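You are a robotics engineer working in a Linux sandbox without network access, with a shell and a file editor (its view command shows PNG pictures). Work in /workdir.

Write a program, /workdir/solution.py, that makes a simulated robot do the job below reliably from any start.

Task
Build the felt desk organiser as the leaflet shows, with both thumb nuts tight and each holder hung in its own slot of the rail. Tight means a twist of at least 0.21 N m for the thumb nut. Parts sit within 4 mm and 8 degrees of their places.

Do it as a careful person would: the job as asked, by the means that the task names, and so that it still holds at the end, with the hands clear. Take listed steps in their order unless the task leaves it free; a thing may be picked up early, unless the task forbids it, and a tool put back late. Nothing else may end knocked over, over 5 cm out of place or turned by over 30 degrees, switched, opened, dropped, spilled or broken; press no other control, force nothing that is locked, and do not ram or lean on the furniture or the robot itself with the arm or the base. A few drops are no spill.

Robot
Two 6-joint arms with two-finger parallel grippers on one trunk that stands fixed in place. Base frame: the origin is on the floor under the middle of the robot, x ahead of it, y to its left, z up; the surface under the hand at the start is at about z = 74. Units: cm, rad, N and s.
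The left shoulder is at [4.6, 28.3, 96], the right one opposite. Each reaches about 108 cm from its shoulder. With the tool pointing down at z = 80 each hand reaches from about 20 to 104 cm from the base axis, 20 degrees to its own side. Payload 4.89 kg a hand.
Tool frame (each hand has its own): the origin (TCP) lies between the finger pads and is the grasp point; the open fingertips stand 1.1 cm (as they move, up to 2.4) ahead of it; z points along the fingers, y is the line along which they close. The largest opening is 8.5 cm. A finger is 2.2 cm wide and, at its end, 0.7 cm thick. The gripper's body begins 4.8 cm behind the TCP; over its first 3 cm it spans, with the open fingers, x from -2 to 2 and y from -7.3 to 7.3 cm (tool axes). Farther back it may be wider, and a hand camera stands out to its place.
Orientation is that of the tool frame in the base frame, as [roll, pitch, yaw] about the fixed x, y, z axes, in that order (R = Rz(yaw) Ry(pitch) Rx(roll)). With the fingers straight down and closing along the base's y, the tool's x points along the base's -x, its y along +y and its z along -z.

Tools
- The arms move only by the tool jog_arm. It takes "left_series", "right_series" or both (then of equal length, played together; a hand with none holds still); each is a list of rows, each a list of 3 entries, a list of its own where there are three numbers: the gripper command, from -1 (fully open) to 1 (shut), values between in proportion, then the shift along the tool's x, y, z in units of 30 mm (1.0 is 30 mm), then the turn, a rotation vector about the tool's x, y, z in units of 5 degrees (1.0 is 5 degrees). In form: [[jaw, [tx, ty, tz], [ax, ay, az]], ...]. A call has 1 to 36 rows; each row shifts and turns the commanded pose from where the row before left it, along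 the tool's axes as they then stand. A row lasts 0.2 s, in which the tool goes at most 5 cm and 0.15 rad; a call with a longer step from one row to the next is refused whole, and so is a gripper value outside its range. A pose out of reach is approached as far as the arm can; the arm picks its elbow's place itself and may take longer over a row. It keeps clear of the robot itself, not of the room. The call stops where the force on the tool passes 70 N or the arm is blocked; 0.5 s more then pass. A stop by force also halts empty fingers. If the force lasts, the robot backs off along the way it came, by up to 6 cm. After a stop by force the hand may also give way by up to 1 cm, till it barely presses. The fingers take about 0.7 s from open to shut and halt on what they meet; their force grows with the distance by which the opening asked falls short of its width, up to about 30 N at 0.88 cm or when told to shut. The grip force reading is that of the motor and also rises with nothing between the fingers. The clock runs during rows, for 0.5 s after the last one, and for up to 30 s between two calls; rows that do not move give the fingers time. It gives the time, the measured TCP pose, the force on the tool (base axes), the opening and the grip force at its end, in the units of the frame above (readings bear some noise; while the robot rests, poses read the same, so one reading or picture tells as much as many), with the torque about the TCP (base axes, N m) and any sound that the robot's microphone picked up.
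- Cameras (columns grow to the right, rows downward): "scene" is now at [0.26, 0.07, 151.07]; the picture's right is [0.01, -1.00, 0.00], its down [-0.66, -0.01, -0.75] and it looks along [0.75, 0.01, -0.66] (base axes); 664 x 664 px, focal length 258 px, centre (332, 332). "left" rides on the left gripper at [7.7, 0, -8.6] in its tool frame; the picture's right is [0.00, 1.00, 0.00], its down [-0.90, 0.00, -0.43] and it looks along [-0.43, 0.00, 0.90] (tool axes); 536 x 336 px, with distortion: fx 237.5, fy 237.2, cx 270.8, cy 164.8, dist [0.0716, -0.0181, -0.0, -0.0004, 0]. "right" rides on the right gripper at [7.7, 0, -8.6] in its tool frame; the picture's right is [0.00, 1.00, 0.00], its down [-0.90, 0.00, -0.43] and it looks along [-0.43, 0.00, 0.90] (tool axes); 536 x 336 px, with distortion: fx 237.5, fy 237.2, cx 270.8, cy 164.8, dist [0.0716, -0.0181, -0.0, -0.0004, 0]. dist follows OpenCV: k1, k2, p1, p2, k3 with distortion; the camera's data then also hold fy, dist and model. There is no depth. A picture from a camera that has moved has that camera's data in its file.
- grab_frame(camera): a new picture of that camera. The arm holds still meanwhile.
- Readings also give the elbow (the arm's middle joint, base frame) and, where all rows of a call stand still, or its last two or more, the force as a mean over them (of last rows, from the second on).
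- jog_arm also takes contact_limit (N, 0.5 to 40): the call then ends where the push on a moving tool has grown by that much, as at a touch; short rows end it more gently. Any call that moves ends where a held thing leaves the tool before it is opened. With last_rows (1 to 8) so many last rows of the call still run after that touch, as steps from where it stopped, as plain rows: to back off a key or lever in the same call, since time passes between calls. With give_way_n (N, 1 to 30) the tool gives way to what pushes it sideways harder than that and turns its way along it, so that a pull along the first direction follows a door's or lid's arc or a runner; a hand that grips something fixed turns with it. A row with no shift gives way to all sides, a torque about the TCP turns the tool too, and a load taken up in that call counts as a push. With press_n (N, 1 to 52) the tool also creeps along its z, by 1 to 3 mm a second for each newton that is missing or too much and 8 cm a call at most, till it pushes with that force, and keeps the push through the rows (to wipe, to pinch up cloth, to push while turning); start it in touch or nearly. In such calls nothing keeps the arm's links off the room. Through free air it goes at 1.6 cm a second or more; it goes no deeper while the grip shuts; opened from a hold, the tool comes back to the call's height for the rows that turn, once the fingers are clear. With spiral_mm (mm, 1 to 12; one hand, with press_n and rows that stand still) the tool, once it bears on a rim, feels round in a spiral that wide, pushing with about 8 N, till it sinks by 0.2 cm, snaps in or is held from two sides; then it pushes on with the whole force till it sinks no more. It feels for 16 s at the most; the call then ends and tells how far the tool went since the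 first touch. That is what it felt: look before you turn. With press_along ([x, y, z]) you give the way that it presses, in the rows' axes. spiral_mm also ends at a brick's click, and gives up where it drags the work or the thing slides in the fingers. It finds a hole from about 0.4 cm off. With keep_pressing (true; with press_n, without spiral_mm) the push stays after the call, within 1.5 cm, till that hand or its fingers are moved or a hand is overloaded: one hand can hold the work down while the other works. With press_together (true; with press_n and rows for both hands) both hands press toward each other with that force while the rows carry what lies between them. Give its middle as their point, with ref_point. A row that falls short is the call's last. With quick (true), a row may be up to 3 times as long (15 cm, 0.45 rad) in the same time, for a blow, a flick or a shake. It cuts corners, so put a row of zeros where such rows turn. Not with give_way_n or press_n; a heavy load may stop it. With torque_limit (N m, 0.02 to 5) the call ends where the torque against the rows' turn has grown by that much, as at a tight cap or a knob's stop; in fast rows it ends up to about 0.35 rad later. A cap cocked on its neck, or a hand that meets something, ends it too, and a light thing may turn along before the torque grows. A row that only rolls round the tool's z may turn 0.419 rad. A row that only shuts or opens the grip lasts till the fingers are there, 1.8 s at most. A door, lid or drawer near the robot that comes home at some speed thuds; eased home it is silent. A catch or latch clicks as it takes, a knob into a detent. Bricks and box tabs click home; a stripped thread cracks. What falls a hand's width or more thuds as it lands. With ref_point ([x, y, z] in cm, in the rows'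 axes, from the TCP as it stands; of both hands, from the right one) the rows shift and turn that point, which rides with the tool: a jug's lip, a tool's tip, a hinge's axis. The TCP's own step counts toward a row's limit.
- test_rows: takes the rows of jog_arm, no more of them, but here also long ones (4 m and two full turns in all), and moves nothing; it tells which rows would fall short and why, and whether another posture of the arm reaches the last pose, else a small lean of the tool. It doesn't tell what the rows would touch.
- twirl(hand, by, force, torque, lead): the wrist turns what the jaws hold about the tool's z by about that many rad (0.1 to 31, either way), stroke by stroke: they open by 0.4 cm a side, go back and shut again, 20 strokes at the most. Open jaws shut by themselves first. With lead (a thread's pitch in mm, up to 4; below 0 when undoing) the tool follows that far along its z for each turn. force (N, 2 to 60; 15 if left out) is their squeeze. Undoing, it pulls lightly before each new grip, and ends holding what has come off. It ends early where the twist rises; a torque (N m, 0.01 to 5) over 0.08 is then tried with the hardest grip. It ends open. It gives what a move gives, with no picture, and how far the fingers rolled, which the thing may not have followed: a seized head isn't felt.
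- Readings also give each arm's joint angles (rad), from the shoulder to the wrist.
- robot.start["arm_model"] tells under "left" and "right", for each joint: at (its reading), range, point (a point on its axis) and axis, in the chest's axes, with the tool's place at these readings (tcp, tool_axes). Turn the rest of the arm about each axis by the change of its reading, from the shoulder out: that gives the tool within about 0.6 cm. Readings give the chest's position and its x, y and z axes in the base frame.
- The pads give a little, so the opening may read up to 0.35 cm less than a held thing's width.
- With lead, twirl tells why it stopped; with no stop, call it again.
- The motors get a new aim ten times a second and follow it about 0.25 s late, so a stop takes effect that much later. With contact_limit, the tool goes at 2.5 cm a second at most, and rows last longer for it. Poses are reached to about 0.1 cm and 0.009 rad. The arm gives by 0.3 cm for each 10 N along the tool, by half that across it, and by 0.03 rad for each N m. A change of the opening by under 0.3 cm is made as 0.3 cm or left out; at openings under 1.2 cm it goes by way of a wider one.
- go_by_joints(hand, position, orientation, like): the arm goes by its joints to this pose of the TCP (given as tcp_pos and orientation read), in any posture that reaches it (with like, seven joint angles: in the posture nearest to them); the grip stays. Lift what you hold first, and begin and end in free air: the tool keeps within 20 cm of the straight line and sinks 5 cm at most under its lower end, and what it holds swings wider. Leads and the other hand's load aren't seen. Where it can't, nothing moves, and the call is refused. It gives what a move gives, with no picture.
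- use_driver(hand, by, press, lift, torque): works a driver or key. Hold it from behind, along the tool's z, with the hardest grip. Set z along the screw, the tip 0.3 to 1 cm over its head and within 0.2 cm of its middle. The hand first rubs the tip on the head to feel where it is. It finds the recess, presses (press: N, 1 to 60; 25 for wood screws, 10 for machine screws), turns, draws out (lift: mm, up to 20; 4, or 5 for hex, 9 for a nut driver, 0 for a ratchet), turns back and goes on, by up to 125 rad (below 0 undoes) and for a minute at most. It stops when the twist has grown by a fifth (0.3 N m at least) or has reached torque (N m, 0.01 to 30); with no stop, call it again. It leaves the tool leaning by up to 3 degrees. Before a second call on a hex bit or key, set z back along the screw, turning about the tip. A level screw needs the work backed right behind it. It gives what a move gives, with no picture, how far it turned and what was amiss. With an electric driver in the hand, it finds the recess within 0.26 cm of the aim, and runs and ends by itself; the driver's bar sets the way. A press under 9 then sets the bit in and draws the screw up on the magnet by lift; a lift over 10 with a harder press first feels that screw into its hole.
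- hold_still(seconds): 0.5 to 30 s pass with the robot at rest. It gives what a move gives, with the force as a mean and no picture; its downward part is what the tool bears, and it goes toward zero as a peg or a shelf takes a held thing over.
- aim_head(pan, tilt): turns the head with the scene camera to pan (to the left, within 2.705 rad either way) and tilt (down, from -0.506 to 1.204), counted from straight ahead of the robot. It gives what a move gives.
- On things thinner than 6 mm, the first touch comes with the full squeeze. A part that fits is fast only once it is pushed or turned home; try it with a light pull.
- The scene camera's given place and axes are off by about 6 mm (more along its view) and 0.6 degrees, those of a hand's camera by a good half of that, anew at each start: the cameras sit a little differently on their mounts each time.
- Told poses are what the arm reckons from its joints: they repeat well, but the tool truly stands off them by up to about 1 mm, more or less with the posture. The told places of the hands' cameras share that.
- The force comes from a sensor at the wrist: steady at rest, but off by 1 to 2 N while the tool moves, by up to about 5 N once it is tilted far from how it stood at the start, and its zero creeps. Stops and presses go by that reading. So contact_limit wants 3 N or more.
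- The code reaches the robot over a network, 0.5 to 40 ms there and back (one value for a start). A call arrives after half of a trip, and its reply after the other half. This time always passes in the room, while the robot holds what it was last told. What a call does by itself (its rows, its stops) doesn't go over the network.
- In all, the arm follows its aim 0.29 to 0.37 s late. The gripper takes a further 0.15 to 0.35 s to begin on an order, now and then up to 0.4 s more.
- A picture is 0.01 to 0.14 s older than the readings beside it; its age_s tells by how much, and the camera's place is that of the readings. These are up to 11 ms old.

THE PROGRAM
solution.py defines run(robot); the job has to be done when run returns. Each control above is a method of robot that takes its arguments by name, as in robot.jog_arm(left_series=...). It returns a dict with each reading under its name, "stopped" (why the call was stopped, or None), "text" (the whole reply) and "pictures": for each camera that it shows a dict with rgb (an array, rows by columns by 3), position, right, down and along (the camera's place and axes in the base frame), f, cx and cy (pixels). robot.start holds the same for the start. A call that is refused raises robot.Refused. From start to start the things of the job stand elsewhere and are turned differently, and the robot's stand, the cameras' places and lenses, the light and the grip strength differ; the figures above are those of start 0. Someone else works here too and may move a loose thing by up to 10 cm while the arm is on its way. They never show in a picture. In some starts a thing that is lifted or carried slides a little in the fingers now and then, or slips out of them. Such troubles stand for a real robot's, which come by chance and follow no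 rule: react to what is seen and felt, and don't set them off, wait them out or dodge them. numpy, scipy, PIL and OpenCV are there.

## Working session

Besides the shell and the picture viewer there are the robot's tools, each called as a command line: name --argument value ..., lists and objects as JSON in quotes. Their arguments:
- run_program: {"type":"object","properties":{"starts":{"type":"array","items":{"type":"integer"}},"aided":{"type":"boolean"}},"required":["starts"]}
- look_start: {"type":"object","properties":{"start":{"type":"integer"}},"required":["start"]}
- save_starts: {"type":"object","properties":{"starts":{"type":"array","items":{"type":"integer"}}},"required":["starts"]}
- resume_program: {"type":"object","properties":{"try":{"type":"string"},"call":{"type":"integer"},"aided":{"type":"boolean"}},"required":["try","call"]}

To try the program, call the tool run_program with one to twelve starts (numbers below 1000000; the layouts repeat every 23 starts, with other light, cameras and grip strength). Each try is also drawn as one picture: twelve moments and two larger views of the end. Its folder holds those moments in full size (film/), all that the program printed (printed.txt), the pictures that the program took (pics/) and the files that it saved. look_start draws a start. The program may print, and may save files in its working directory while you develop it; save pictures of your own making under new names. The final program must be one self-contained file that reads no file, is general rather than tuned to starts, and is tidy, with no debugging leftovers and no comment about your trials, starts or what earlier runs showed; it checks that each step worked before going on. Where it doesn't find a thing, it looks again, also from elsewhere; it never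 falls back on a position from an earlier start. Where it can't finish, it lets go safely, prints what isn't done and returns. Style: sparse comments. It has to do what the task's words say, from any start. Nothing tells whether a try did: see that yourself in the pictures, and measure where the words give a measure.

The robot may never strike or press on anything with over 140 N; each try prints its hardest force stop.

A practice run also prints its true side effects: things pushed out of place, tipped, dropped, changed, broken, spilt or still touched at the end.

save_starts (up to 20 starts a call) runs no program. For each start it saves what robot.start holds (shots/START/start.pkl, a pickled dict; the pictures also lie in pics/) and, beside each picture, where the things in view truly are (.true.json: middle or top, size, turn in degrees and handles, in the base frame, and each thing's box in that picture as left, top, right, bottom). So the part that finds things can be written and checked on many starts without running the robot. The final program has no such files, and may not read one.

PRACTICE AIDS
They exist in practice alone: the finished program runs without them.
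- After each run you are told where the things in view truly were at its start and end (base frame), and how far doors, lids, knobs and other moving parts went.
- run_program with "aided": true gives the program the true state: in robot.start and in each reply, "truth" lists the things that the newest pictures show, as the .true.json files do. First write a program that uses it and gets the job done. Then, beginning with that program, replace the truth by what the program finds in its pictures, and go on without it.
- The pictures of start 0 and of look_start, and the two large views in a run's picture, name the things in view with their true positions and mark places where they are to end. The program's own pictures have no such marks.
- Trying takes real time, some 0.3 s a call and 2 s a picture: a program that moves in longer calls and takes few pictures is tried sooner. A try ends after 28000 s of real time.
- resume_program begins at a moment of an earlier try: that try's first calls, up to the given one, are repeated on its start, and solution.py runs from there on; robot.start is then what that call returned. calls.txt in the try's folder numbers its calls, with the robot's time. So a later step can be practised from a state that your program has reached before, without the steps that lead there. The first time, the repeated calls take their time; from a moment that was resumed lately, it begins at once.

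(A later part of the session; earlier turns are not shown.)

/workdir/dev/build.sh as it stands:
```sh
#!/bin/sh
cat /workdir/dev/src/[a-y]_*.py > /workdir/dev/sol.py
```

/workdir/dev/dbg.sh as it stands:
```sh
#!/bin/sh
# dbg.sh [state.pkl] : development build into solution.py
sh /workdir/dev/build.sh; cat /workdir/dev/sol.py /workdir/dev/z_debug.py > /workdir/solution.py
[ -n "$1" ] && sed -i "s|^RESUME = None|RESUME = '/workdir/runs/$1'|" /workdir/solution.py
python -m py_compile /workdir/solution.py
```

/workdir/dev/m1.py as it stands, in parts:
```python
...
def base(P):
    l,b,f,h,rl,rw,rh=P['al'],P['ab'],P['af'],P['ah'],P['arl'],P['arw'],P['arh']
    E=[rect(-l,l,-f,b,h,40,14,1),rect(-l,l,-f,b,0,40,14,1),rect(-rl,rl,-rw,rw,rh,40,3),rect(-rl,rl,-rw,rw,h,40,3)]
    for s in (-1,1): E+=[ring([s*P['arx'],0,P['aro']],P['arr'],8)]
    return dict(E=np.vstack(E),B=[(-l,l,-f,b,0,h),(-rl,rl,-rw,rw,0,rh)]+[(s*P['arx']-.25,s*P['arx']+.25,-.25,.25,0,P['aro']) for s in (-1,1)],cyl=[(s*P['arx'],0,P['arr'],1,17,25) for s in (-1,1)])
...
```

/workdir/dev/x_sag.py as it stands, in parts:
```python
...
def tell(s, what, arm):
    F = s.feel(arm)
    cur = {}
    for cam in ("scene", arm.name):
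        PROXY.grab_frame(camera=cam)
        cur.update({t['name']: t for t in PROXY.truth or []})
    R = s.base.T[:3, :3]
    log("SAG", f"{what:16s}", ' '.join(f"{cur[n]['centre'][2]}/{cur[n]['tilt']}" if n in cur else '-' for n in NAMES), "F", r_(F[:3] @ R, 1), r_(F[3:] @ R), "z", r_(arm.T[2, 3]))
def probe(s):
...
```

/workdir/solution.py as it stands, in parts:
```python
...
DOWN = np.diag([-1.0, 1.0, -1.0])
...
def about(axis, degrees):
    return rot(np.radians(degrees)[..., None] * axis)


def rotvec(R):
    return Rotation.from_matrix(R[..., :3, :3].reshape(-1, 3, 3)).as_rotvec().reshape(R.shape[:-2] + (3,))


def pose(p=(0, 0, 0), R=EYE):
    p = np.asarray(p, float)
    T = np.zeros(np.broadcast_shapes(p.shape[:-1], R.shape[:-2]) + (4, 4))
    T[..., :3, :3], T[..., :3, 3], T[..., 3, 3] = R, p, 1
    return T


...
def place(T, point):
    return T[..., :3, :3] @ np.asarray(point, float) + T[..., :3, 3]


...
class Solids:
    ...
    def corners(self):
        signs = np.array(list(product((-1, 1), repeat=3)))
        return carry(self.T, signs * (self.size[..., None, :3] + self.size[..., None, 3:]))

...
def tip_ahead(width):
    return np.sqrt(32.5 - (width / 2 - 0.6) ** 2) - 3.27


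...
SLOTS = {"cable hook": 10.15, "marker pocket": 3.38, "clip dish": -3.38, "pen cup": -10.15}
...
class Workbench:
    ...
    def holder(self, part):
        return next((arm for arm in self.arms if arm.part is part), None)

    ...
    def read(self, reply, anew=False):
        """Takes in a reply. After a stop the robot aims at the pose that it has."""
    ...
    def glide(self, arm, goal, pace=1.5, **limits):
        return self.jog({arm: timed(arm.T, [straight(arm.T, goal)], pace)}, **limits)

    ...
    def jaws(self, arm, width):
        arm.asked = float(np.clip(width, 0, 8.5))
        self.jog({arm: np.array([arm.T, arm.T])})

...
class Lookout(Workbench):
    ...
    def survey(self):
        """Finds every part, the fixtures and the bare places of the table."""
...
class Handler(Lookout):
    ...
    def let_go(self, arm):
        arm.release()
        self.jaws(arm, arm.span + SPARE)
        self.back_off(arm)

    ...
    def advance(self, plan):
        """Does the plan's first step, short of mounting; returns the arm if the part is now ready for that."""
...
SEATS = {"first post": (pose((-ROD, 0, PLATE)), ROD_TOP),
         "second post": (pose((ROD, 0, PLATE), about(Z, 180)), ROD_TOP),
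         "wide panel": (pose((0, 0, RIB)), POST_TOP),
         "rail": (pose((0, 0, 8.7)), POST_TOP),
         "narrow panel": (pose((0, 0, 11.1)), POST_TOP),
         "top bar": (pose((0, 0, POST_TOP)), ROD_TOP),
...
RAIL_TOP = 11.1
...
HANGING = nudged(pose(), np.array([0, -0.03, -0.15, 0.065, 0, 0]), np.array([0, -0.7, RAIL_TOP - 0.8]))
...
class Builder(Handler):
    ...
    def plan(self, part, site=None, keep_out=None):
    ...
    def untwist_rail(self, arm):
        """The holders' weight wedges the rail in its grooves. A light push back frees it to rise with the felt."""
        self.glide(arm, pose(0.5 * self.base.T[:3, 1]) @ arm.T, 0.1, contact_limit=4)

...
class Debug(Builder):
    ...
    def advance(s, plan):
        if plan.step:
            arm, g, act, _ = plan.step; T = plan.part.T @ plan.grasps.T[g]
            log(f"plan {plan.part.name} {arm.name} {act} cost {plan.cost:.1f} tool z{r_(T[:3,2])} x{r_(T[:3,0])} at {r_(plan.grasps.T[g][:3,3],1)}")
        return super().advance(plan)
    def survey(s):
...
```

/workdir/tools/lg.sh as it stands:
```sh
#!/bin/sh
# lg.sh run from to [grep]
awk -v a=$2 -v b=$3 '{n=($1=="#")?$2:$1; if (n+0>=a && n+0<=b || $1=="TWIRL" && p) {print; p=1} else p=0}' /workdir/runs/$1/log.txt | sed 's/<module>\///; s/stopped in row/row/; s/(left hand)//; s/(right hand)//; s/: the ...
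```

```bash
cd /workdir; cat tools/sag.py; python tools/sag.py 029_start47 029_start48 029_start52 029_start60 029_start63 029_start62 | cut -c1-400
```

```text
import sys,glob,pickle
names=['wide felt panel','slotted rail','narrow felt panel','cable hook','marker pocket','clip dish','pen cup']
for r in sys.argv[1:]:
    print(r); last=None; cur={}
    for f in sorted(glob.glob(f'/workdir/runs/{r}/refit_*.pkl')):
        st=pickle.load(open(f,'rb'))
        if 'rail' not in st['mounted']: continue
        for t in st['truth'] or []:
            if t['name'] in names and t['centre'][2]>78.5: cur[t['name']]=(t['centre'][2],t['tilt'])
        row=[cur.get(n) for n in names[:3]]
        if row!=last or st['with_base'] and st['doubt'] is not None: print('  ',f[-8:-4],f"{st['part']:14s}",'rel' if st['doubt'] is not None else '   ',' '.join(f'{v[0]}/{v[1]}' for v in (cur.get(n) for n in names) if v))
        last=row
029_start47
   0278 narrow panel       79.1/0 83.9/0
   0292 narrow panel       79.1/0 83.9/0 93.9/0
   0305 narrow panel       79.1/0 83.9/0 87.6/0
   0309 narrow panel   rel 79.1/0 83.9/0 87.6/0
   0345 top bar        rel 79.1/0 83.9/0 87.6/0
   0402 first nut      rel 79.1/0 83.9/0 87.6/0
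   0447 second nut     rel 79.1/0 83.9/0 87.6/0
   0620 cable hook     rel 79.1/0 83.9/1 87.6/0 82.8/3
   0660 marker pocket  rel 79.0/0 83.7/1 87.4/0 82.5/4 82.3/4
   0720 clip dish          79.0/0 83.6/1 87.3/0 82.5/4 82.3/4 83.7/0
   0725 clip dish      rel 79.0/0 83.7/1 87.4/0 82.5/4 82.3/4 83.4/4
   0759 pen cup            78.9/0 83.6/1 87.3/1 82.5/3 82.2/3 83.4/3 81.6/0
   0764 pen cup        rel 79.0/0 83.6/2 87.3/0 82.5/4 82.3/4 83.4/4 81.2/4
029_start48
   0254 narrow panel       79.1/0 83.9/1
   0270 narrow panel       79.1/0 83.9/1 94.0/0
   0283 narrow panel       79.1/0 83.9/0 87.7/0
   0287 narrow panel   rel 79.1/0 83.9/0 87.6/0
   0321 top bar        rel 79.1/0 83.9/0 87.6/0
   0362 first nut      rel 79.1/0 83.9/0 87.6/0
   0402 second nut     rel 79.1/0 83.9/0 87.6/0
   0457 cable hook     rel 79.1/0 83.9/2 87.6/0 82.8/4
   0496 marker pocket  rel 79.1/0 83.9/2 87.6/0 82.8/4 82.5/4
   0532 clip dish          79.1/0 83.8/2 87.5/0 82.7/4 82.4/4 83.7/1
   0537 clip dish      rel 79.1/0 83.8/2 87.5/0 82.7/4 82.5/4 83.6/4
   0574 pen cup            79.0/0 83.7/1 87.4/0 82.6/4 82.3/4 83.5/4 81.6/1
   0579 pen cup        rel 79.0/0 83.8/2 87.5/0 82.6/4 82.4/4 83.5/4 81.4/4
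029_start52
   0235 narrow panel       79.1/0 83.9/1
   0249 narrow panel       79.1/0 83.9/1 94.0/0
   0264 narrow panel       79.0/0 83.7/0 87.5/1
   0268 narrow panel   rel 79.1/0 83.9/0 87.6/0
   0316 top bar        rel 79.1/0 83.9/0 87.6/0
   0357 first nut      rel 79.1/0 83.9/0 87.6/0
   0424 second nut     rel 79.1/0 83.9/0 87.6/0
   0462 cable hook     rel 79.1/0 83.9/1 87.6/0 82.8/3
   0503 marker pocket  rel 79.1/0 83.9/2 87.6/0 82.8/4 82.5/4
   0538 clip dish          79.0/0 83.7/1 87.4/0 82.6/3 82.3/3 83.9/1
   0543 clip dish      rel 79.0/0 83.7/2 87.4/0 82.6/4 82.3/4 83.4/4
   0584 pen cup        rel 78.9/0 83.6/2 87.3/0 82.5/4 82.2/4 83.3/4 81.2/4
029_start60
   0280 narrow panel       79.1/0 83.9/0
   0294 narrow panel       79.1/0 83.9/0 94.0/0
   0308 narrow panel       79.1/0 83.9/0 87.8/0
   0312 narrow panel   rel 79.1/0 83.9/0 87.6/0
   0383 top bar        rel 79.1/0 83.9/0 87.6/0
   0443 first nut      rel 79.1/0 83.9/0 87.6/0
   0485 second nut     rel 79.1/0 83.9/0 87.6/0
   0525 cable hook     rel 79.1/0 83.9/2 87.6/0 82.8/4
   0605 marker pocket      79.1/0 83.8/1 87.5/1 82.8/3 82.6/0
   0610 marker pocket  rel 79.1/0 83.9/2 87.6/0 82.7/4 82.5/4
   0648 clip dish      rel 79.1/0 83.9/2 87.6/0 82.8/4 82.5/4 83.6/4
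   0680 pen cup            79.0/0 83.7/2 87.5/0 82.6/4 82.4/4 83.5/4 81.7/1
   0685 pen cup        rel 79.0/0 83.7/2 87.4/0 82.5/4 82.3/4 83.4/4 81.3/4
029_start63
   0306 narrow panel       79.1/0 83.9/1
   0320 narrow panel       79.1/0 83.9/1 93.9/0
   0333 narrow panel       79.1/0 83.9/1 87.6/0
   0337 narrow panel   rel 79.1/0 83.9/1 87.6/1
   0371 top bar            79.1/0 83.9/0 87.6/0
   0375 top bar        rel 79.1/0 83.9/0 87.6/0
   0418 first nut      rel 79.1/0 83.9/0 87.6/0
   0472 second nut     rel 79.1/0 83.9/0 87.6/0
   0513 cable hook     rel 79.1/0 83.9/2 87.6/0 82.8/4
   0546 marker pocket      79.1/0 83.9/1 87.6/0 82.7/4 82.6/1
   0551 marker pocket  rel 79.0/0 83.7/2 87.4/0 82.6/4 82.3/4
   0585 clip dish          79.1/0 83.9/0 87.6/0 82.8/2 82.6/2 83.8/0
   0590 clip dish      rel 79.0/0 83.6/2 87.4/0 82.5/4 82.3/4 83.4/4
   0689 pen cup            78.9/0 83.5/1 87.2/0 82.4/3 82.1/3 83.3/3 81.6/1
   0694 pen cup        rel 79.0/0 83.7/2 87.4/0 82.5/4 82.3/4 83.4/4 81.3/4
029_start62
   0381 narrow panel       79.1/0 83.9/0
   0395 narrow panel       79.1/0 83.9/0 94.1/0
   0408 narrow panel       79.1/0 83.9/0 87.7/0
   0412 narrow panel   rel 79.1/0 83.9/0 87.6/0
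   0447 top bar        rel 79.1/0 83.9/0 87.6/0
   0504 first nut      rel 79.1/0 83.9/0 87.6/0
   0559 second nut     rel 79.1/0 83.9/0 87.6/0
   0598 cable hook     rel 79.1/0 83.9/2 87.6/0 82.8/4
   0638 marker pocket  rel 79.0/0 83.7/2 87.4/0 82.5/4 82.3/4
   0673 clip dish          79.1/0 83.9/2 87.6/0 82.8/4 82.5/4 83.8/0
   0678 clip dish      rel 79.0/0 83.7/2 87.4/0 82.5/4 82.3/4 83.4/4
   0713 pen cup            79.1/0 83.8/2 87.5/0 82.7/4 82.5/4 83.6/4 81.7/0
   0718 pen cup        rel 79.0/0 83.6/2 87.3/0 82.5/4 82.3/4 83.4/4 81.2/4
```

```bash
cd /workdir; cat dev/x_sag.py; for r in 025 026 027 028; do echo == $r; cut -c1-200 runs/${r}_start38/printed.txt | head -50; done
```

```text
NAMES=['wide felt panel','slotted rail','narrow felt panel','cable hook','marker pocket','clip dish','pen cup']
def tell(s, what, arm):
    F = s.feel(arm)
    cur = {}
    for cam in ("scene", arm.name):
        PROXY.grab_frame(camera=cam)
        cur.update({t['name']: t for t in PROXY.truth or []})
    R = s.base.T[:3, :3]
    log("SAG", f"{what:16s}", ' '.join(f"{cur[n]['centre'][2]}/{cur[n]['tilt']}" if n in cur else '-' for n in NAMES), "F", r_(F[:3] @ R, 1), r_(F[3:] @ R), "z", r_(arm.T[2, 3]))
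def probe(s):
    s.survey()
    part = s.parts["pen cup"]; arm = s.holder(part); part.T = arm.T @ arm.hold
    T0 = arm.T; R = s.base.T[:3, :3]; pivot = place(s.base.T, (SLOTS[part.name], -0.7, RAIL_TOP - 0.8))
    def go(z, deg, y=0, pace=0.12):
        st = s.glide(arm, nudged(T0, np.r_[R @ (0, y, z), R @ X * np.radians(deg)], pivot), pace, contact_limit=10)
        tell(s, f"z{z} a{deg} y{y} {int(bool(st))}", arm)
    def push(v, lim=5, say=True):
        s.glide(arm, pose(R @ np.array(v, float)) @ arm.T, 0.08, contact_limit=lim)
        if say: tell(s, f"  push{v}", arm)
    def opening():
        arm.release(); s.jaws(arm, 5.2); tell(s, "released", arm)
    def closing():
        s.jaws(arm, 3.75)
    push((0, 0.6, 0), 4); opening()
    for up, down in ((0.4, -0.15), (0.45, -0.25), (0.3, 0), (0.2, 0), (0.6, -0.4)):
        s.glide(arm, T0, 0.3); closing(); tell(s, "  gripped", arm); push((0, 0, up))
        if down: push((0, 0, down))
        opening()
    s.let_go(arm); tell(s, "released", arm)
Debug.build = probe
Debug.let_be = lambda s: None
== 025
64 Not done: pen cup
calls 64 clock 1411 wall 142 cpu 0 MB 89
== 026
72 Not done: pen cup
calls 72 clock 1322 wall 148 cpu 0 MB 90
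== 027
101 Not done: pen cup
calls 101 clock 1360 wall 197 cpu 1 MB 89
== 028
90 Not done: pen cup
calls 90 clock 1342 wall 179 cpu 1 MB 89
```

```bash
cd /workdir; for r in 025 026 027 028; do echo == $r; grep SAG runs/${r}_start38/log.txt | cut -c1-170; done; head -5 runs/028_start38/calls.txt; grep RESUME runs/028_start38/*.py | head -2
```

```text
== 025
# 3 SAG start            78.9/0 83.6/2 87.3/0 82.5/4 82.2/4 83.4/4 81.6/1 F [0.6, 0.3, -1.4] [0.0, 0.11, 0.06] z 83.91
# 7 SAG z0 a-2 False     78.9/0 83.6/2 87.3/0 82.4/4 82.2/4 83.3/4 81.8/2 F [0.4, -0.2, -1.0] [0.05, 0.04, 0.03] z 84.03
# 11 SAG z0 a-4 False     78.9/0 83.6/1 87.3/0 82.5/4 82.2/4 83.4/4 81.8/5 F [0.5, 0.2, -2.3] [0.05, 0.1, 0.01] z 84.08
# 15 SAG z0.3 a-4 False   78.9/0 83.6/2 87.3/0 82.5/4 82.2/4 83.3/4 82.2/4 F [0.7, 0.1, -0.9] [0.01, 0.13, 0.03] z 84.48
# 19 SAG z0.5 a-4 False   78.9/0 83.6/2 87.3/0 82.5/4 82.2/4 83.3/4 82.3/5 F [1.2, -0.1, -0.8] [0.04, 0.17, 0.05] z 84.6
# 23 SAG z0.3 a-2 False   78.9/0 83.6/2 87.3/0 82.4/4 82.2/4 83.3/4 82.1/3 F [1.0, 0.7, -1.2] [-0.03, 0.15, 0.04] z 84.35
# 27 SAG z0.3 a0 False    78.9/0 83.6/2 87.3/0 82.5/4 82.2/4 83.3/4 81.9/0 F [0.8, 0.3, -1.2] [0.05, 0.12, 0.06] z 84.21
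# 31 SAG z0.3 a2 False    78.9/0 83.6/2 87.3/0 82.4/4 82.2/4 83.3/4 81.9/1 F [0.6, 0.4, -0.9] [0.0, 0.1, 0.05] z 84.1
# 35 SAG z0.3 a4 False    79.0/0 83.7/2 87.4/0 82.6/4 82.4/4 83.5/4 81.8/3 F [1.0, -2.3, -0.1] [-0.04, 0.12, -0.01] z 83.99
# 39 SAG z0.1 a4 False    79.0/0 83.8/2 87.5/0 82.6/4 82.4/4 83.5/4 81.6/3 F [0.9, -3.0, -0.4] [0.03, 0.12, 0.01] z 83.78
# 43 SAG z0 a4 False      79.0/0 83.8/2 87.5/0 82.7/4 82.4/4 83.5/4 81.5/4 F [0.7, -3.7, -0.7] [0.05, 0.13, 0.07] z 83.65
# 47 SAG z-0.1 a4 False   79.1/0 83.8/2 87.6/0 82.7/4 82.5/4 83.6/4 81.5/3 F [0.4, -3.0, -0.1] [-0.02, 0.03, -0.05] z 83.65
# 52 SAG released         79.0/0 83.6/2 87.3/0 82.5/4 82.3/4 83.4/4 81.2/4 F [0.2, 0.3, -0.6] [0.0, 0.04, 0.02] z 88.32
# 56 SAG waited           79.0/0 83.6/2 87.3/0 82.5/4 82.3/4 83.4/4 81.2/4 F [0.8, -0.3, -0.4] [0.07, 0.12, 0.07] z 88.32
# 60 SAG waited           79.0/0 83.6/2 87.3/0 82.5/4 82.3/4 83.4/4 81.2/4 F [0.6, -0.0, -0.7] [0.04, 0.09, 0.05] z 88.32
# 64 SAG waited           79.0/0 83.6/2 87.3/0 82.5/4 82.3/4 83.4/4 81.2/4 F [0.4, -0.0, -0.7] [0.04, 0.06, 0.04] z 88.32
== 026
# 3 SAG start            78.9/0 83.6/2 87.3/0 82.5/4 82.2/4 83.4/4 81.6/1 F [0.6, 0.3, -1.4] [0.0, 0.11, 0.06] z 83.91
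# 7 SAG z0.3 a0 y0 0     78.9/0 83.6/2 87.3/0 82.5/4 82.2/4 83.4/4 81.9/1 F [1.3, -0.5, -1.5] [0.12, 0.19, 0.04] z 84.15
# 11 SAG z0.3 a0 y0.15 0  79.1/0 83.9/0 87.6/0 82.8/2 82.6/2 83.7/2 82.0/1 F [1.2, -1.2, -1.4] [0.06, 0.18, 0.02] z 84.28
# 15 SAG z0.3 a0 y0.3 0   79.1/0 83.8/0 87.5/0 82.8/2 82.5/2 83.7/2 81.9/1 F [0.7, -6.6, -0.9] [0.13, 0.09, -0.03] z 84.17
# 19 SAG z0.3 a0 y0.15 0  79.1/0 83.9/0 87.6/0 82.8/2 82.6/2 83.7/2 82.0/1 F [2.0, -9.7, -0.6] [0.14, 0.16, -0.16] z 84.22
# 23 SAG z0.3 a0 y0 0     79.1/0 83.9/0 87.6/0 82.8/2 82.6/2 83.7/2 81.9/1 F [1.4, -6.9, -1.1] [0.09, 0.14, -0.12] z 84.19
# 27 SAG z0.3 a0 y-0.15 0 79.0/0 83.7/1 87.4/0 82.6/3 82.4/3 83.5/3 82.0/1 F [1.0, -1.0, -1.7] [0.12, 0.16, 0.03] z 84.27
# 31 SAG z0.3 a0 y-0.3 0  79.0/0 83.7/0 87.4/0 82.7/2 82.4/2 83.6/2 82.1/0 F [0.6, 8.5, -0.1] [0.06, 0.09, 0.01] z 84.3
# 35 SAG z0.3 a0 y0 0     79.0/0 83.7/0 87.4/0 82.7/2 82.4/2 83.5/2 82.0/1 F [0.6, 5.6, -0.7] [0.03, 0.09, -0.04] z 84.21
# 39 SAG z0.3 a4 y0 0     79.0/0 83.7/1 87.5/0 82.6/3 82.4/3 83.5/3 81.7/3 F [0.4, 6.7, -0.1] [-0.01, 0.04, 0.02] z 83.92
# 43 SAG z0.3 a4 y-0.07 0 79.0/0 83.8/1 87.5/0 82.7/3 82.4/3 83.6/3 81.8/3 F [0.0, 7.1, -0.1] [-0.09, 0.07, 0.05] z 83.94
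# 47 SAG z0.3 a4 y-0.14 0 79.1/0 83.8/1 87.5/0 82.7/3 82.5/3 83.6/3 81.8/3 F [0.2, 9.3, -0.1] [-0.05, 0.12, 0.06] z 83.98
# 51 SAG z0.3 a4 y-0.21 0 79.1/0 83.9/1 87.6/0 82.8/3 82.6/3 83.7/3 81.9/3 F [1.3, 10.6, -0.4] [-0.04, 0.14, 0.08] z 84.07
# 55 SAG z0.3 a4 y-0.28 0 79.0/0 83.8/1 87.5/0 82.7/3 82.5/3 83.6/3 81.8/3 F [1.5, 10.9, -1.5] [0.03, 0.17, 0.09] z 83.97
# 59 SAG z0.1 a4 y-0.2 0  79.0/0 83.7/1 87.4/0 82.6/3 82.4/3 83.5/3 81.6/3 F [1.2, 8.7, -0.8] [0.04, 0.17, 0.07] z 83.81
# 63 SAG z0 a4 y-0.2 0    79.0/0 83.6/1 87.3/0 82.5/3 82.3/3 83.4/3 81.5/3 F [1.3, 7.9, -0.1] [0.03, 0.14, 0.09] z 83.67
# 67 SAG z-0.1 a4 y-0.2 0 79.0/0 83.6/2 87.4/0 82.5/4 82.3/4 83.4/4 81.5/3 F [1.1, 5.4, -0.1] [0.1, 0.2, 0.12] z 83.67
# 72 SAG released         79.0/0 83.6/2 87.4/0 82.5/4 82.3/4 83.4/4 81.2/4 F [0.8, -0.2, -2.1] [0.14, 0.13, 0.03] z 88.29
== 027
# 3 SAG start            78.9/0 83.6/2 87.3/0 82.5/4 82.2/4 83.4/4 81.6/1 F [0.3, 0.2, -1.6] [0.02, 0.05, 0.04] z 83.91
# 7 SAG   push(0, 0.6, 0) 79.1/0 83.9/0 87.6/0 82.8/2 82.6/2 83.7/2 81.7/0 F [0.4, -0.8, -0.8] [0.01, 0.07, 0.03] z 83.9
# 11 SAG released         79.0/0 83.6/2 87.3/0 82.5/4 82.3/4 83.4/4 81.2/4 F [0.3, 0.2, -1.0] [0.01, 0.06, 0.05] z 83.91
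# 18 SAG   push(0.6, 0, 0) 79.1/0 83.9/2 87.6/0 82.8/4 82.5/4 83.6/4 81.8/4 F [-0.1, 3.2, -1.1] [-0.01, 0.07, 0.05] z 84.05
# 22 SAG   push(0, 0.4, 0) 79.1/0 83.8/2 87.5/0 82.7/4 82.5/4 83.6/4 81.7/4 F [1.1, -0.6, -1.3] [-0.03, 0.14, 0.04] z 84.02
# 26 SAG released         79.0/0 83.6/2 87.3/0 82.5/4 82.3/4 83.4/4 81.2/4 F [0.7, 0.2, -0.7] [0.0, 0.09, 0.03] z 84.02
# 33 SAG   push(-0.6, 0, 0) 79.1/0 83.9/2 87.6/0 82.8/4 82.5/4 83.6/4 81.7/4 F [0.4, 0.6, -1.1] [-0.01, 0.09, 0.01] z 84.08
# 37 SAG   push(0, 0.4, 0) 79.1/0 83.9/2 87.6/0 82.8/4 82.5/4 83.6/4 81.7/4 F [0.5, -0.9, -1.7] [0.1, 0.08, 0.0] z 84.06
# 41 SAG released         79.0/0 83.6/2 87.3/0 82.5/4 82.3/4 83.4/4 81.2/4 F [0.4, 0.1, -1.3] [0.06, 0.08, 0.03] z 84.06
# 48 SAG   push(0, 0.6, 0) 79.0/0 83.8/2 87.5/0 82.6/4 82.4/4 83.5/4 81.7/4 F [0.7, -0.7, -1.8] [0.02, 0.09, 0.04] z 84.06
# 52 SAG   push(0, 0, 0.3) 79.0/0 83.7/2 87.4/0 82.6/4 82.3/4 83.4/4 81.9/4 F [0.4, -0.3, -1.7] [-0.02, 0.06, 0.02] z 84.28
# 56 SAG released         79.0/0 83.6/2 87.3/0 82.5/4 82.3/4 83.4/4 81.2/4 F [0.5, 0.6, -1.6] [-0.02, 0.07, 0.03] z 84.28
# 63 SAG   push(0, -0.6, 0) 79.0/0 83.7/2 87.4/0 82.5/4 82.3/4 83.5/4 81.5/4 F [1.7, 0.1, -2.1] [0.01, 0.24, 0.06] z 83.97
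# 67 SAG   push(0, 0, 0.3) 79.0/0 83.6/2 87.3/0 82.5/4 82.3/4 83.4/4 81.8/4 F [0.4, -0.6, -1.9] [0.01, 0.08, 0.0] z 84.23
# 71 SAG released         79.0/0 83.6/2 87.3/0 82.5/4 82.3/4 83.4/4 81.2/4 F [0.4, -0.4, -1.4] [0.12, 0.06, 0.03] z 84.23
# 78 SAG   push(0, 0, -0.8) 78.8/0 83.3/2 87.0/0 82.2/4 82.0/4 83.1/4 80.9/4 F [0.2, -3.1, 1.7] [0.04, 0.15, 0.13] z 83.32
# 82 SAG released         78.9/0 83.4/2 87.1/0 82.3/4 82.0/4 83.2/4 81.0/4 F [1.3, -0.4, -0.4] [0.06, 0.19, 0.07] z 83.22
# 89 SAG   push(0, 0.6, 0) 79.0/0 83.7/2 87.4/0 82.6/4 82.4/4 83.5/4 81.3/4 F [0.9, 0.4, -0.1] [-0.06, 0.16, -0.03] z 83.96
# 93 SAG released         79.0/0 83.7/2 87.4/0 82.6/4 82.3/4 83.4/4 81.3/4 F [1.1, 0.8, -0.7] [-0.08, 0.16, 0.05] z 83.96
# 101 SAG released         79.0/0 83.6/2 87.4/0 82.5/4 82.3/4 83.4/4 81.3/4 F [1.1, 0.6, -1.2] [-0.02, 0.15, 0.04] z 88.92
== 028
# 4 SAG   push(0, 0.6, 0) 79.1/0 83.9/0 87.6/0 82.8/2 82.6/2 83.7/2 81.7/1 F [0.3, -0.7, -1.3] [0.04, 0.07, 0.01] z 83.92
# 8 SAG released         79.0/0 83.6/2 87.3/0 82.5/4 82.3/4 83.4/4 81.2/4 F [0.6, 0.4, -1.3] [0.0, 0.12, 0.05] z 83.93
# 13 SAG   gripped        78.9/0 83.6/2 87.3/0 82.5/4 82.2/4 83.3/4 81.2/4 F [0.8, -0.3, -1.3] [0.05, 0.14, 0.05] z 83.91
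# 17 SAG   push(0, 0, 0.4) 78.9/0 83.6/2 87.3/0 82.5/4 82.2/4 83.3/4 81.6/4 F [0.3, 0.5, -1.5] [-0.09, 0.08, 0.01] z 84.23
# 21 SAG   push(0, 0, -0.15) 78.9/0 83.6/2 87.3/0 82.4/4 82.2/4 83.3/4 81.4/4 F [0.2, 0.8, -1.1] [-0.05, 0.04, 0.0] z 84.13
# 25 SAG released         78.9/0 83.6/2 87.3/0 82.4/4 82.2/4 83.3/4 81.2/4 F [0.1, 0.4, -0.8] [-0.04, 0.03, 0.0] z 84.13
# 30 SAG   gripped        78.9/0 83.5/2 87.3/0 82.4/4 82.2/4 83.3/4 81.2/4 F [1.0, -0.4, -0.6] [0.08, 0.15, 0.06] z 83.94
# 34 SAG   push(0, 0, 0.45) 79.0/0 83.7/2 87.4/0 82.5/4 82.3/4 83.4/4 81.5/4 F [0.4, -0.5, -1.3] [-0.03, 0.05, 0.03] z 84.35
# 38 SAG   push(0, 0, -0.25) 79.0/0 83.7/2 87.4/0 82.6/4 82.3/4 83.4/4 81.4/4 F [0.7, -3.2, -0.0] [0.03, 0.12, 0.04] z 84.16
# 42 SAG released         79.0/0 83.6/2 87.3/0 82.5/4 82.3/4 83.4/4 81.2/4 F [0.7, -0.7, -0.9] [0.15, 0.11, 0.04] z 84.14
# 47 SAG   gripped        78.9/0 83.6/2 87.3/0 82.5/4 82.2/4 83.3/4 81.2/4 F [0.6, -0.0, -1.3] [0.02, 0.09, 0.05] z 83.84
# 51 SAG   push(0, 0, 0.3) 78.9/0 83.6/2 87.3/0 82.5/4 82.2/4 83.4/4 81.5/4 F [0.9, -0.3, -1.6] [-0.03, 0.15, 0.05] z 84.11
# 55 SAG released         79.0/0 83.6/2 87.4/0 82.5/4 82.3/4 83.4/4 81.3/4 F [0.7, -0.0, -1.1] [0.04, 0.11, 0.04] z 84.21
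# 60 SAG   gripped        79.0/0 83.7/2 87.4/0 82.5/4 82.3/4 83.4/4 81.3/4 F [1.4, -3.3, -0.3] [0.04, 0.18, 0.06] z 83.95
# 64 SAG   push(0, 0, 0.2) 79.1/0 83.8/2 87.5/0 82.7/4 82.5/4 83.6/4 81.5/4 F [1.5, -3.4, -1.3] [0.03, 0.2, 0.07] z 84.13
# 68 SAG released         79.0/0 83.6/2 87.4/0 82.5/4 82.3/4 83.4/4 81.3/4 F [1.2, -0.2, -0.4] [0.03, 0.19, 0.07] z 84.09
# 73 SAG   gripped        78.9/0 83.6/2 87.3/0 82.5/4 82.2/4 83.3/4 81.2/4 F [0.7, -0.4, -1.0] [0.06, 0.1, 0.03] z 83.91
# 77 SAG   push(0, 0, 0.6) 79.1/0 83.8/2 87.6/0 82.7/4 82.5/4 83.6/4 81.9/4 F [0.8, -3.0, -0.4] [-0.06, 0.1, 0.03] z 84.55
# 81 SAG   push(0, 0, -0.4) 79.0/0 83.6/2 87.3/0 82.5/4 82.3/4 83.4/4 81.4/4 F [0.8, 0.1, -1.2] [-0.02, 0.09, 0.03] z 84.08
# 85 SAG released         78.9/0 83.6/2 87.3/0 82.5/4 82.2/4 83.3/4 81.2/4 F [1.0, -0.0, -0.5] [0.03, 0.12, 0.05] z 84.08
# 90 SAG released         78.9/0 83.6/2 87.3/0 82.5/4 82.2/4 83.3/4 81.2/4 F [0.5, 0.3, -1.2] [0.03, 0.09, 0.03] z 88.91
1 0.1 s test_rows
2 2.3 s jog_arm
3 2.4 s test_rows
4 4.8 s jog_arm
5 4.8 s grab_frame
RESUME = '/workdir/runs/024_start38/refit_0544.pkl'
        if RESUME:
```

```bash
cd /workdir; sed -n 534,548p runs/024_start38/calls.txt; tools/lg.sh 024_start38 530 552 | cut -c1-150; head -3 runs/028_start38/log.txt; head -3 runs/027_start38/log.txt; tools/lg.sh 029_start48 560 580 | sed 's/base moved[^e]*e[^e]*err/B err/'| cut -c1-200; tools/lg.sh 029_start47 745 765 | sed 's/base moved[^e]*e[^e]*err/B err/'| cut -c1-200
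```

```text
534 1257.8 s grab_frame
535 1257.9 s grab_frame
536 1259.3 s jog_arm
537 1260.8 s jog_arm
538 1262.3 s hold_still
539 1265.6 s jog_arm
540 1267.8 s jog_arm
541 1268.0 s test_rows
542 1269.2 s jog_arm
543 1269.3 s grab_frame
544 1269.3 s grab_frame
545 1271.2 s jog_arm
546 1273.4 s jog_arm
547 1273.4 s grab_frame
548 1273.5 s grab_frame
# 535 refit pen cup n3 seen [0.52,0.49] moved [-0.06,-0.01,0.08] 0.2deg err[-0.03,-0.03,0.02] yaw-89.9/-90.0 tilt0.4/0 base moved [0.0,-0.02,-0.0] 0.1
  536 t1259 _run_module_as_main/insert r p[70.06,3.75,86.01] F[0.3,-0.7,-0.9] M[0.1,0.01,0.03] w4.61
  537 t1261 enter/settle r p[71.28,3.7,85.86] F[-0.1,-0.7,-0.6] M[0.12,-0.04,0.05] w4.61
  538 t1262 enter/feel r p[71.29,3.71,85.84] F[0.3,-0.9,-1.2] M[0.14,-0.01,0.06] w4.61
  539 t1266 enter/lower r p[71.33,3.74,84.8] F[-0.3,-0.9,-0.4] M[0.17,-0.04,0.06] w4.61
  540 t1268 insert/seat_down r p[71.32,3.76,83.88] F[0.0,-0.5,-1.8] M[0.09,-0.05,0.05] w4.61
# 544 refit pen cup n2 seen [0.64,0.58] moved [0.01,0.0,-0.01] 0.5deg err[0.03,-0.04,0.05] yaw-89.8/-90.0 tilt0.9/1 base moved [-0.07,0.07,0.0] 0.00de
  545 t1271 let_go/jaws r p[71.32,3.76,83.89] F[0.7,-0.2,-1.4] M[0.05,0.04,0.04] w5.41
  546 t1273 let_go/back_off r p[70.13,3.83,88.74] F[0.4,-1.3,-0.7] M[0.18,0.04,0.05] w5.41
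# 548 refit pen cup n2 seen [0.56,0.64] moved [0.14,0.04,-0.39] 3.8deg err[-0.02,0.0,0.09] yaw-89.9/-90.0 tilt3.0/4 base moved [0.09,-0.03,-0.0] 0.02d
# 552 PRINT The organiser is built.
  1 t1270 probe/push r p[71.41, 3.78, 83.93] F[-0.6, -0.5, -1.5] M[0.11, -0.01, 0.03] w4.61 STOP stopped in row 7 (right hand): the force on the tool changed by as much as was asked; the commanded pose now lies on the row's line, as far along as the tool got
  2 t1271 tell/feel r p[71.41, 3.78, 83.92] F[-0.7, -0.3, -1.3] M[0.07, -0.04, 0.01] w4.61
# 4 SAG   push(0, 0.6, 0) 79.1/0 83.9/0 87.6/0 82.8/2 82.6/2 83.7/2 81.7/1 F [0.3, -0.7, -1.3] [0.04, 0.07, 0.01] z 83.92
  1 t1269 tell/feel r p[71.35, 3.76, 83.91] F[0.2, -0.3, -1.6] M[0.05, -0.02, 0.04] w4.61
# 3 SAG start            78.9/0 83.6/2 87.3/0 82.5/4 82.2/4 83.4/4 81.6/1 F [0.3, 0.2, -1.6] [0.02, 0.05, 0.04] z 83.91
  4 t1271 probe/push r p[71.42, 3.77, 83.91] F[-1.1, -0.2, -0.9] M[0.03, -0.04, 0.02] w4.61 STOP stopped in row 6 (right hand): the force on the tool changed by as much as was asked; the commanded pose now lies on the row's line, as far along as the tool got
  560 t1329 mount_all/insert r p[74.98,-22.07,86.84] F[-0.6,-0.5,-0.9] M[0.07,-0.07,-0.02] w4.61
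  561 t1331 enter/feel r p[74.99,-22.05,86.84] F[-0.7,-0.4,-0.8] M[0.05,-0.08,-0.01] w4.61
  562 t1332 enter/settle r p[73.85,-21.99,86.68] F[-0.6,-0.5,-1.6] M[0.09,-0.02,-0.03] w4.61
  563 t1333 enter/settle r p[73.78,-21.96,86.66] F[-0.6,-0.2,-1.0] M[0.06,-0.06,-0.02] w4.61
  564 t1334 enter/settle r p[73.75,-22.07,86.65] F[-0.5,0.1,-1.4] M[0.03,0.0,0.0] w4.61
  565 t1337 enter/lower r p[73.78,-21.99,85.64] F[-1.2,-0.4,-0.5] M[0.11,-0.03,-0.01] w4.61
  566 t1339 insert/seat_down r p[73.77,-22.01,84.78] F[-1.3,-0.5,-0.5] M[0.1,0.03,0.0] w4.61
# 574 refit pen cup n3 seen [0.54,0.48] moved [-0.02,0.01,-0.14] 0.1deg err[-0.11,-0.06,-0.04] yaw88.7/89.0 tilt0.5/1 B err[0.03,0.12,0.05] yaw88.9/89.0 tilt0.0/0 off [-0.0,-0.0,-0.07] 0.6
  575 t1353 insert/untwist_rail r p[73.66,-21.97,84.76] F[0.7,0.0,-0.1] M[0.02,-0.04,0.04] w4.61 STOP row 7  limit
  576 t1354 let_go/jaws r p[73.65,-21.98,84.73] F[-0.7,0.0,-0.2] M[0.02,-0.09,0.0] w5.4
  577 t1356 let_go/back_off r p[74.81,-22.03,89.53] F[-0.5,0.0,-1.1] M[0.04,-0.02,-0.02] w5.4
# 579 refit pen cup n2 seen [0.53,0.41,0.42] moved [-0.04,-0.02,0.14] 1.2deg err[0.0,-0.07,0.08] yaw88.8/89.0 tilt4.4/4 B err[0.06,0.03,0.05] yaw88.8/89.0 tilt0.0/0 off [0.07,0.2,-0.18] 4.4
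# 746 refit pen cup n3 seen [0.61,0.62] moved [-0.03,0.05,0.19] 0.2deg err[0.09,-0.03,0.16] yaw89.9/90.0 tilt0.5/0 B err[0.15,0.04,0.05] yaw90.1/90.0 tilt0.0/0 off [-0.02,-1.28,2.33] 0.5
  747 t1625 mount_all/insert r p[76.79,-17.77,86.83] F[0.7,-1.1,-0.5] M[0.15,0.1,-0.08] w4.6
  748 t1626 enter/feel r p[76.78,-17.78,86.82] F[0.8,-1.0,-0.5] M[0.14,0.11,-0.08] w4.6
  749 t1628 enter/settle r p[75.57,-17.76,86.67] F[1.3,-1.8,-0.3] M[0.27,0.2,-0.1] w4.6
  750 t1631 enter/lower r p[75.56,-17.75,85.45] F[0.7,-1.8,-0.3] M[0.25,0.11,-0.1] w4.6
  751 t1633 insert/seat_down r p[75.57,-17.75,84.79] F[0.4,-1.1,-0.5] M[0.16,0.07,-0.06] w4.6
# 759 refit pen cup n3 seen [0.6,0.59] moved [-0.02,-0.02,-0.13] 0.4deg err[0.03,-0.0,0.02] yaw90.4/91.0 tilt0.5/0 B err[0.13,0.05,0.05] yaw90.1/90.0 tilt0.0/0 off [-0.01,-0.03,-0.01] 0.6
  760 t1646 insert/untwist_rail r p[75.51,-17.76,84.83] F[2.7,-1.3,-0.3] M[0.2,0.22,-0.11] w4.6 STOP row 5  limit
  761 t1647 let_go/jaws r p[75.5,-17.76,84.75] F[0.7,-1.5,-0.4] M[0.24,0.13,-0.09] w5.48
  762 t1650 let_go/back_off r p[76.82,-17.76,89.54] F[0.5,-1.1,-0.8] M[0.15,0.12,-0.09] w5.48
# 764 refit pen cup n2 seen [0.61,0.57] moved [0.05,-0.01,0.02] 0.2deg err[0.1,-0.0,0.16] yaw90.2/90.0 tilt3.8/4 B err[0.13,0.02,0.05] yaw90.2/90.0 tilt0.0/0 off [0.02,0.11,-0.3] 3.9
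```

```bash
cd /workdir; python - <<'E'
s=open('dev/x_sag.py').read()
a=s.index('def probe')
s=s[:a]+'''def probe(s):
    s.survey()
    part = s.parts["pen cup"]; arm = s.holder(part); part.T = arm.T @ arm.hold
    R = s.base.T[:3, :3]
    def poke(arm, part, lim=4, z=-0.7):
        T0 = arm.T
        s.jaws(arm, 1.5)
        d = -part.shape.corners[:, 1].min()
        Rt = R @ about(X, 15) @ DOWN
        Rt = min((Rt @ about(Z, a) for a in (90, -90)), key=lambda r: norm(rotvec(r.T @ T0[:3, :3])))
        Rt = T0[:3, :3]
        tip = place(s.base.T, (SLOTS[part.name], -1.3 - d - 1.1 - 0.9, RAIL_TOP + z))
        goal = pose(tip - Rt[:, 2] * tip_ahead(1.5), Rt)
        s.glide(arm, pose(3 * Z) @ goal); s.glide(arm, goal, 0.6, contact_limit=5)
        st = s.glide(arm, pose(1.5 * R[:, 1]) @ goal, 0.1, contact_limit=lim); tell(s, f"  poked {bool(st)}", arm)
        s.glide(arm, pose(-0.6 * R[:, 1]) @ arm.T, 0.03); tell(s, "withdrawn", arm)
        s.glide(arm, pose(3 * Z) @ goal); s.glide(arm, T0)
    s.untwist_rail(arm); s.let_go(arm); tell(s, "released", arm)
    part.T = s.base.T @ HANGING @ SEATS[part.name][0]
    poke(arm, part); poke(arm, part, 6)
    s.base.mounted.append(part)
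    for name in ("clip dish", "cable hook"):
        part = s.parts[name]; s.base.mounted.remove(part)
        arm = s.advance(s.plan(part)); tell(s, "  gripped " + name, arm)
        s.untwist_rail(arm); tell(s, "  untwisted", arm)
        s.let_go(arm); tell(s, "released", arm)
        if name == "clip dish": poke(arm, part)
        s.base.mounted.append(part)
Debug.build = probe
Debug.let_be = lambda s: None
'''
open('dev/x_sag2.py','w').write(s)
E
sh dev/dbg.sh 024_start38/refit_0544.pkl; cat dev/x_sag2.py >> solution.py
```

```text
(no output)
```

resume_program --try "024_start38" --call 542 --aided true

```text
start 38: the program ran to its end; ended at 1391 s after 88 calls; force stops 0; side effects: none; picture: runs/030_start38/film.png
truly, at the start (base frame, cm): organiser base middle [88.2, -6.2, 83.0], turned -86.0 degrees; grooved post middle [94.3, -27.9, 83.4], turned -92.0 degrees; grooved post middle [94.0, -34.4, 83.4], turned -92.0 degrees; wide felt panel middle [89.1, 31.6, 78.4], turned 0.0 degrees; narrow felt panel middle [89.0, 27.1, 77.3], turned 0.0 degrees; slotted rail middle [89.0, 22.2, 76.0], turned 0.0 degrees; top bar middle [90.1, 14.8, 74.5], turned 1.0 degrees; pen cup middle [72.6, -40.4, 77.7], turned 90.0 degrees; clip dish middle [71.7, -2.0, 75.6], turned -161.0 degrees; marker pocket middle [74.3, -27.2, 76.7], turned 76.0 degrees; cable hook middle [100.9, -17.0, 76.5], turned -52.0 degrees; thumb nut middle [81.8, -35.0, 74.8], turned -13.0 degrees; thumb nut middle [74.4, -18.6, 74.8], turned 118.0 degrees; peg holder middle [94.2, -31.0, 76.0], turned -92.0 degrees; slotted holder middle [89.0, 27.1, 75.1], turned -90.0 degrees
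truly, at the end (base frame, cm): organiser base middle [73.5, -6.3, 83.0], turned -90.0 degrees; grooved post middle [75.3, 8.7, 82.5], turned -89.0 degrees; grooved post middle [75.3, -21.5, 82.5], turned 91.0 degrees; wide felt panel middle [75.3, -6.4, 78.9], turned -90.0 degrees; narrow felt panel middle [75.3, -6.4, 87.3], turned -90.0 degrees; slotted rail middle [74.9, -6.3, 83.5], turned -90.0 degrees; top bar middle [75.3, -6.4, 90.7], turned -90.0 degrees; pen cup middle [72.4, 3.8, 81.1], turned -90.0 degrees; clip dish middle [72.4, -2.8, 83.3], turned -90.0 degrees; marker pocket middle [73.1, -9.7, 82.2], turned -90.0 degrees; cable hook middle [72.7, -16.4, 82.4], turned -90.0 degrees; thumb nut middle [75.3, -21.8, 92.0], turned 162.0 degrees; peg holder middle [94.2, -31.0, 76.0], turned -92.0 degrees
88 The organiser is built.
calls 88 clock 1391 wall 131 cpu 2 MB 111
```

```bash
cd /workdir; grep -E "SAG|Error|PRINT" runs/030*/log.txt | cut -c1-170
```

```text
# 6 SAG released         79.0/0 83.6/2 87.3/0 82.5/4 82.3/4 83.4/4 81.2/4 F [1.2, -0.1, -1.3] [0.06, 0.17, 0.04] z 88.73
# 13 SAG   poked True     79.0/0 83.6/2 87.3/0 82.5/4 82.2/4 83.3/4 81.2/4 F [0.9, -0.7, 0.6] [0.15, 0.13, 0.04] z 86.95
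# 17 SAG withdrawn        78.9/0 83.6/2 87.3/0 82.4/4 82.2/4 83.3/4 81.2/4 F [1.3, 2.8, -1.1] [-0.19, 0.15, 0.03] z 86.87
# 26 SAG   poked False    78.9/0 83.5/2 87.2/0 82.4/4 82.1/4 83.2/4 81.1/4 F [0.9, -2.2, 1.0] [0.06, 0.14, 0.06] z 86.85
# 30 SAG withdrawn        78.9/0 83.5/2 87.2/0 82.4/4 82.2/4 83.3/4 81.1/4 F [0.5, 0.7, -0.7] [-0.04, 0.09, 0.03] z 86.82
# 46 SAG   gripped clip dish 78.9/0 83.5/2 87.2/0 82.4/4 82.1/4 83.2/4 81.1/4 F [-0.8, -1.1, 0.2] [0.14, -0.16, -0.03] z 84.09
# 50 SAG   untwisted      78.9/0 83.5/2 87.2/0 82.4/4 82.2/4 83.3/4 81.1/4 F [-0.9, -1.1, 0.3] [0.1, -0.14, -0.03] z 84.12
# 55 SAG released         78.9/0 83.5/2 87.2/0 82.4/4 82.2/4 83.3/4 81.1/4 F [-0.1, -0.8, -0.1] [0.11, -0.01, -0.02] z 89.11
# 62 SAG   poked True     78.9/0 83.5/2 87.2/0 82.4/4 82.1/4 83.3/2 81.1/4 F [-0.6, -0.6, -0.5] [0.09, -0.1, -0.01] z 86.85
# 66 SAG withdrawn        78.9/0 83.5/2 87.2/0 82.4/4 82.1/4 83.2/4 81.1/4 F [-0.7, -0.2, -0.5] [0.06, -0.08, -0.03] z 86.79
# 79 SAG   gripped cable hook 78.9/0 83.5/2 87.2/0 82.4/4 82.2/4 83.3/4 81.1/4 F [-2.2, -0.5, 1.3] [0.07, -0.3, -0.22] z 83.12
# 83 SAG   untwisted      78.9/0 83.5/2 87.3/0 82.4/4 82.2/4 83.3/4 81.1/4 F [-2.1, -0.5, 1.0] [0.06, -0.27, -0.22] z 83.14
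# 88 SAG released         78.9/0 83.5/2 87.3/0 82.4/4 82.2/4 83.3/4 81.1/4 F [-2.0, -0.2, -0.3] [0.02, -0.24, -0.17] z 87.33
# 88 PRINT The organiser is built.
```

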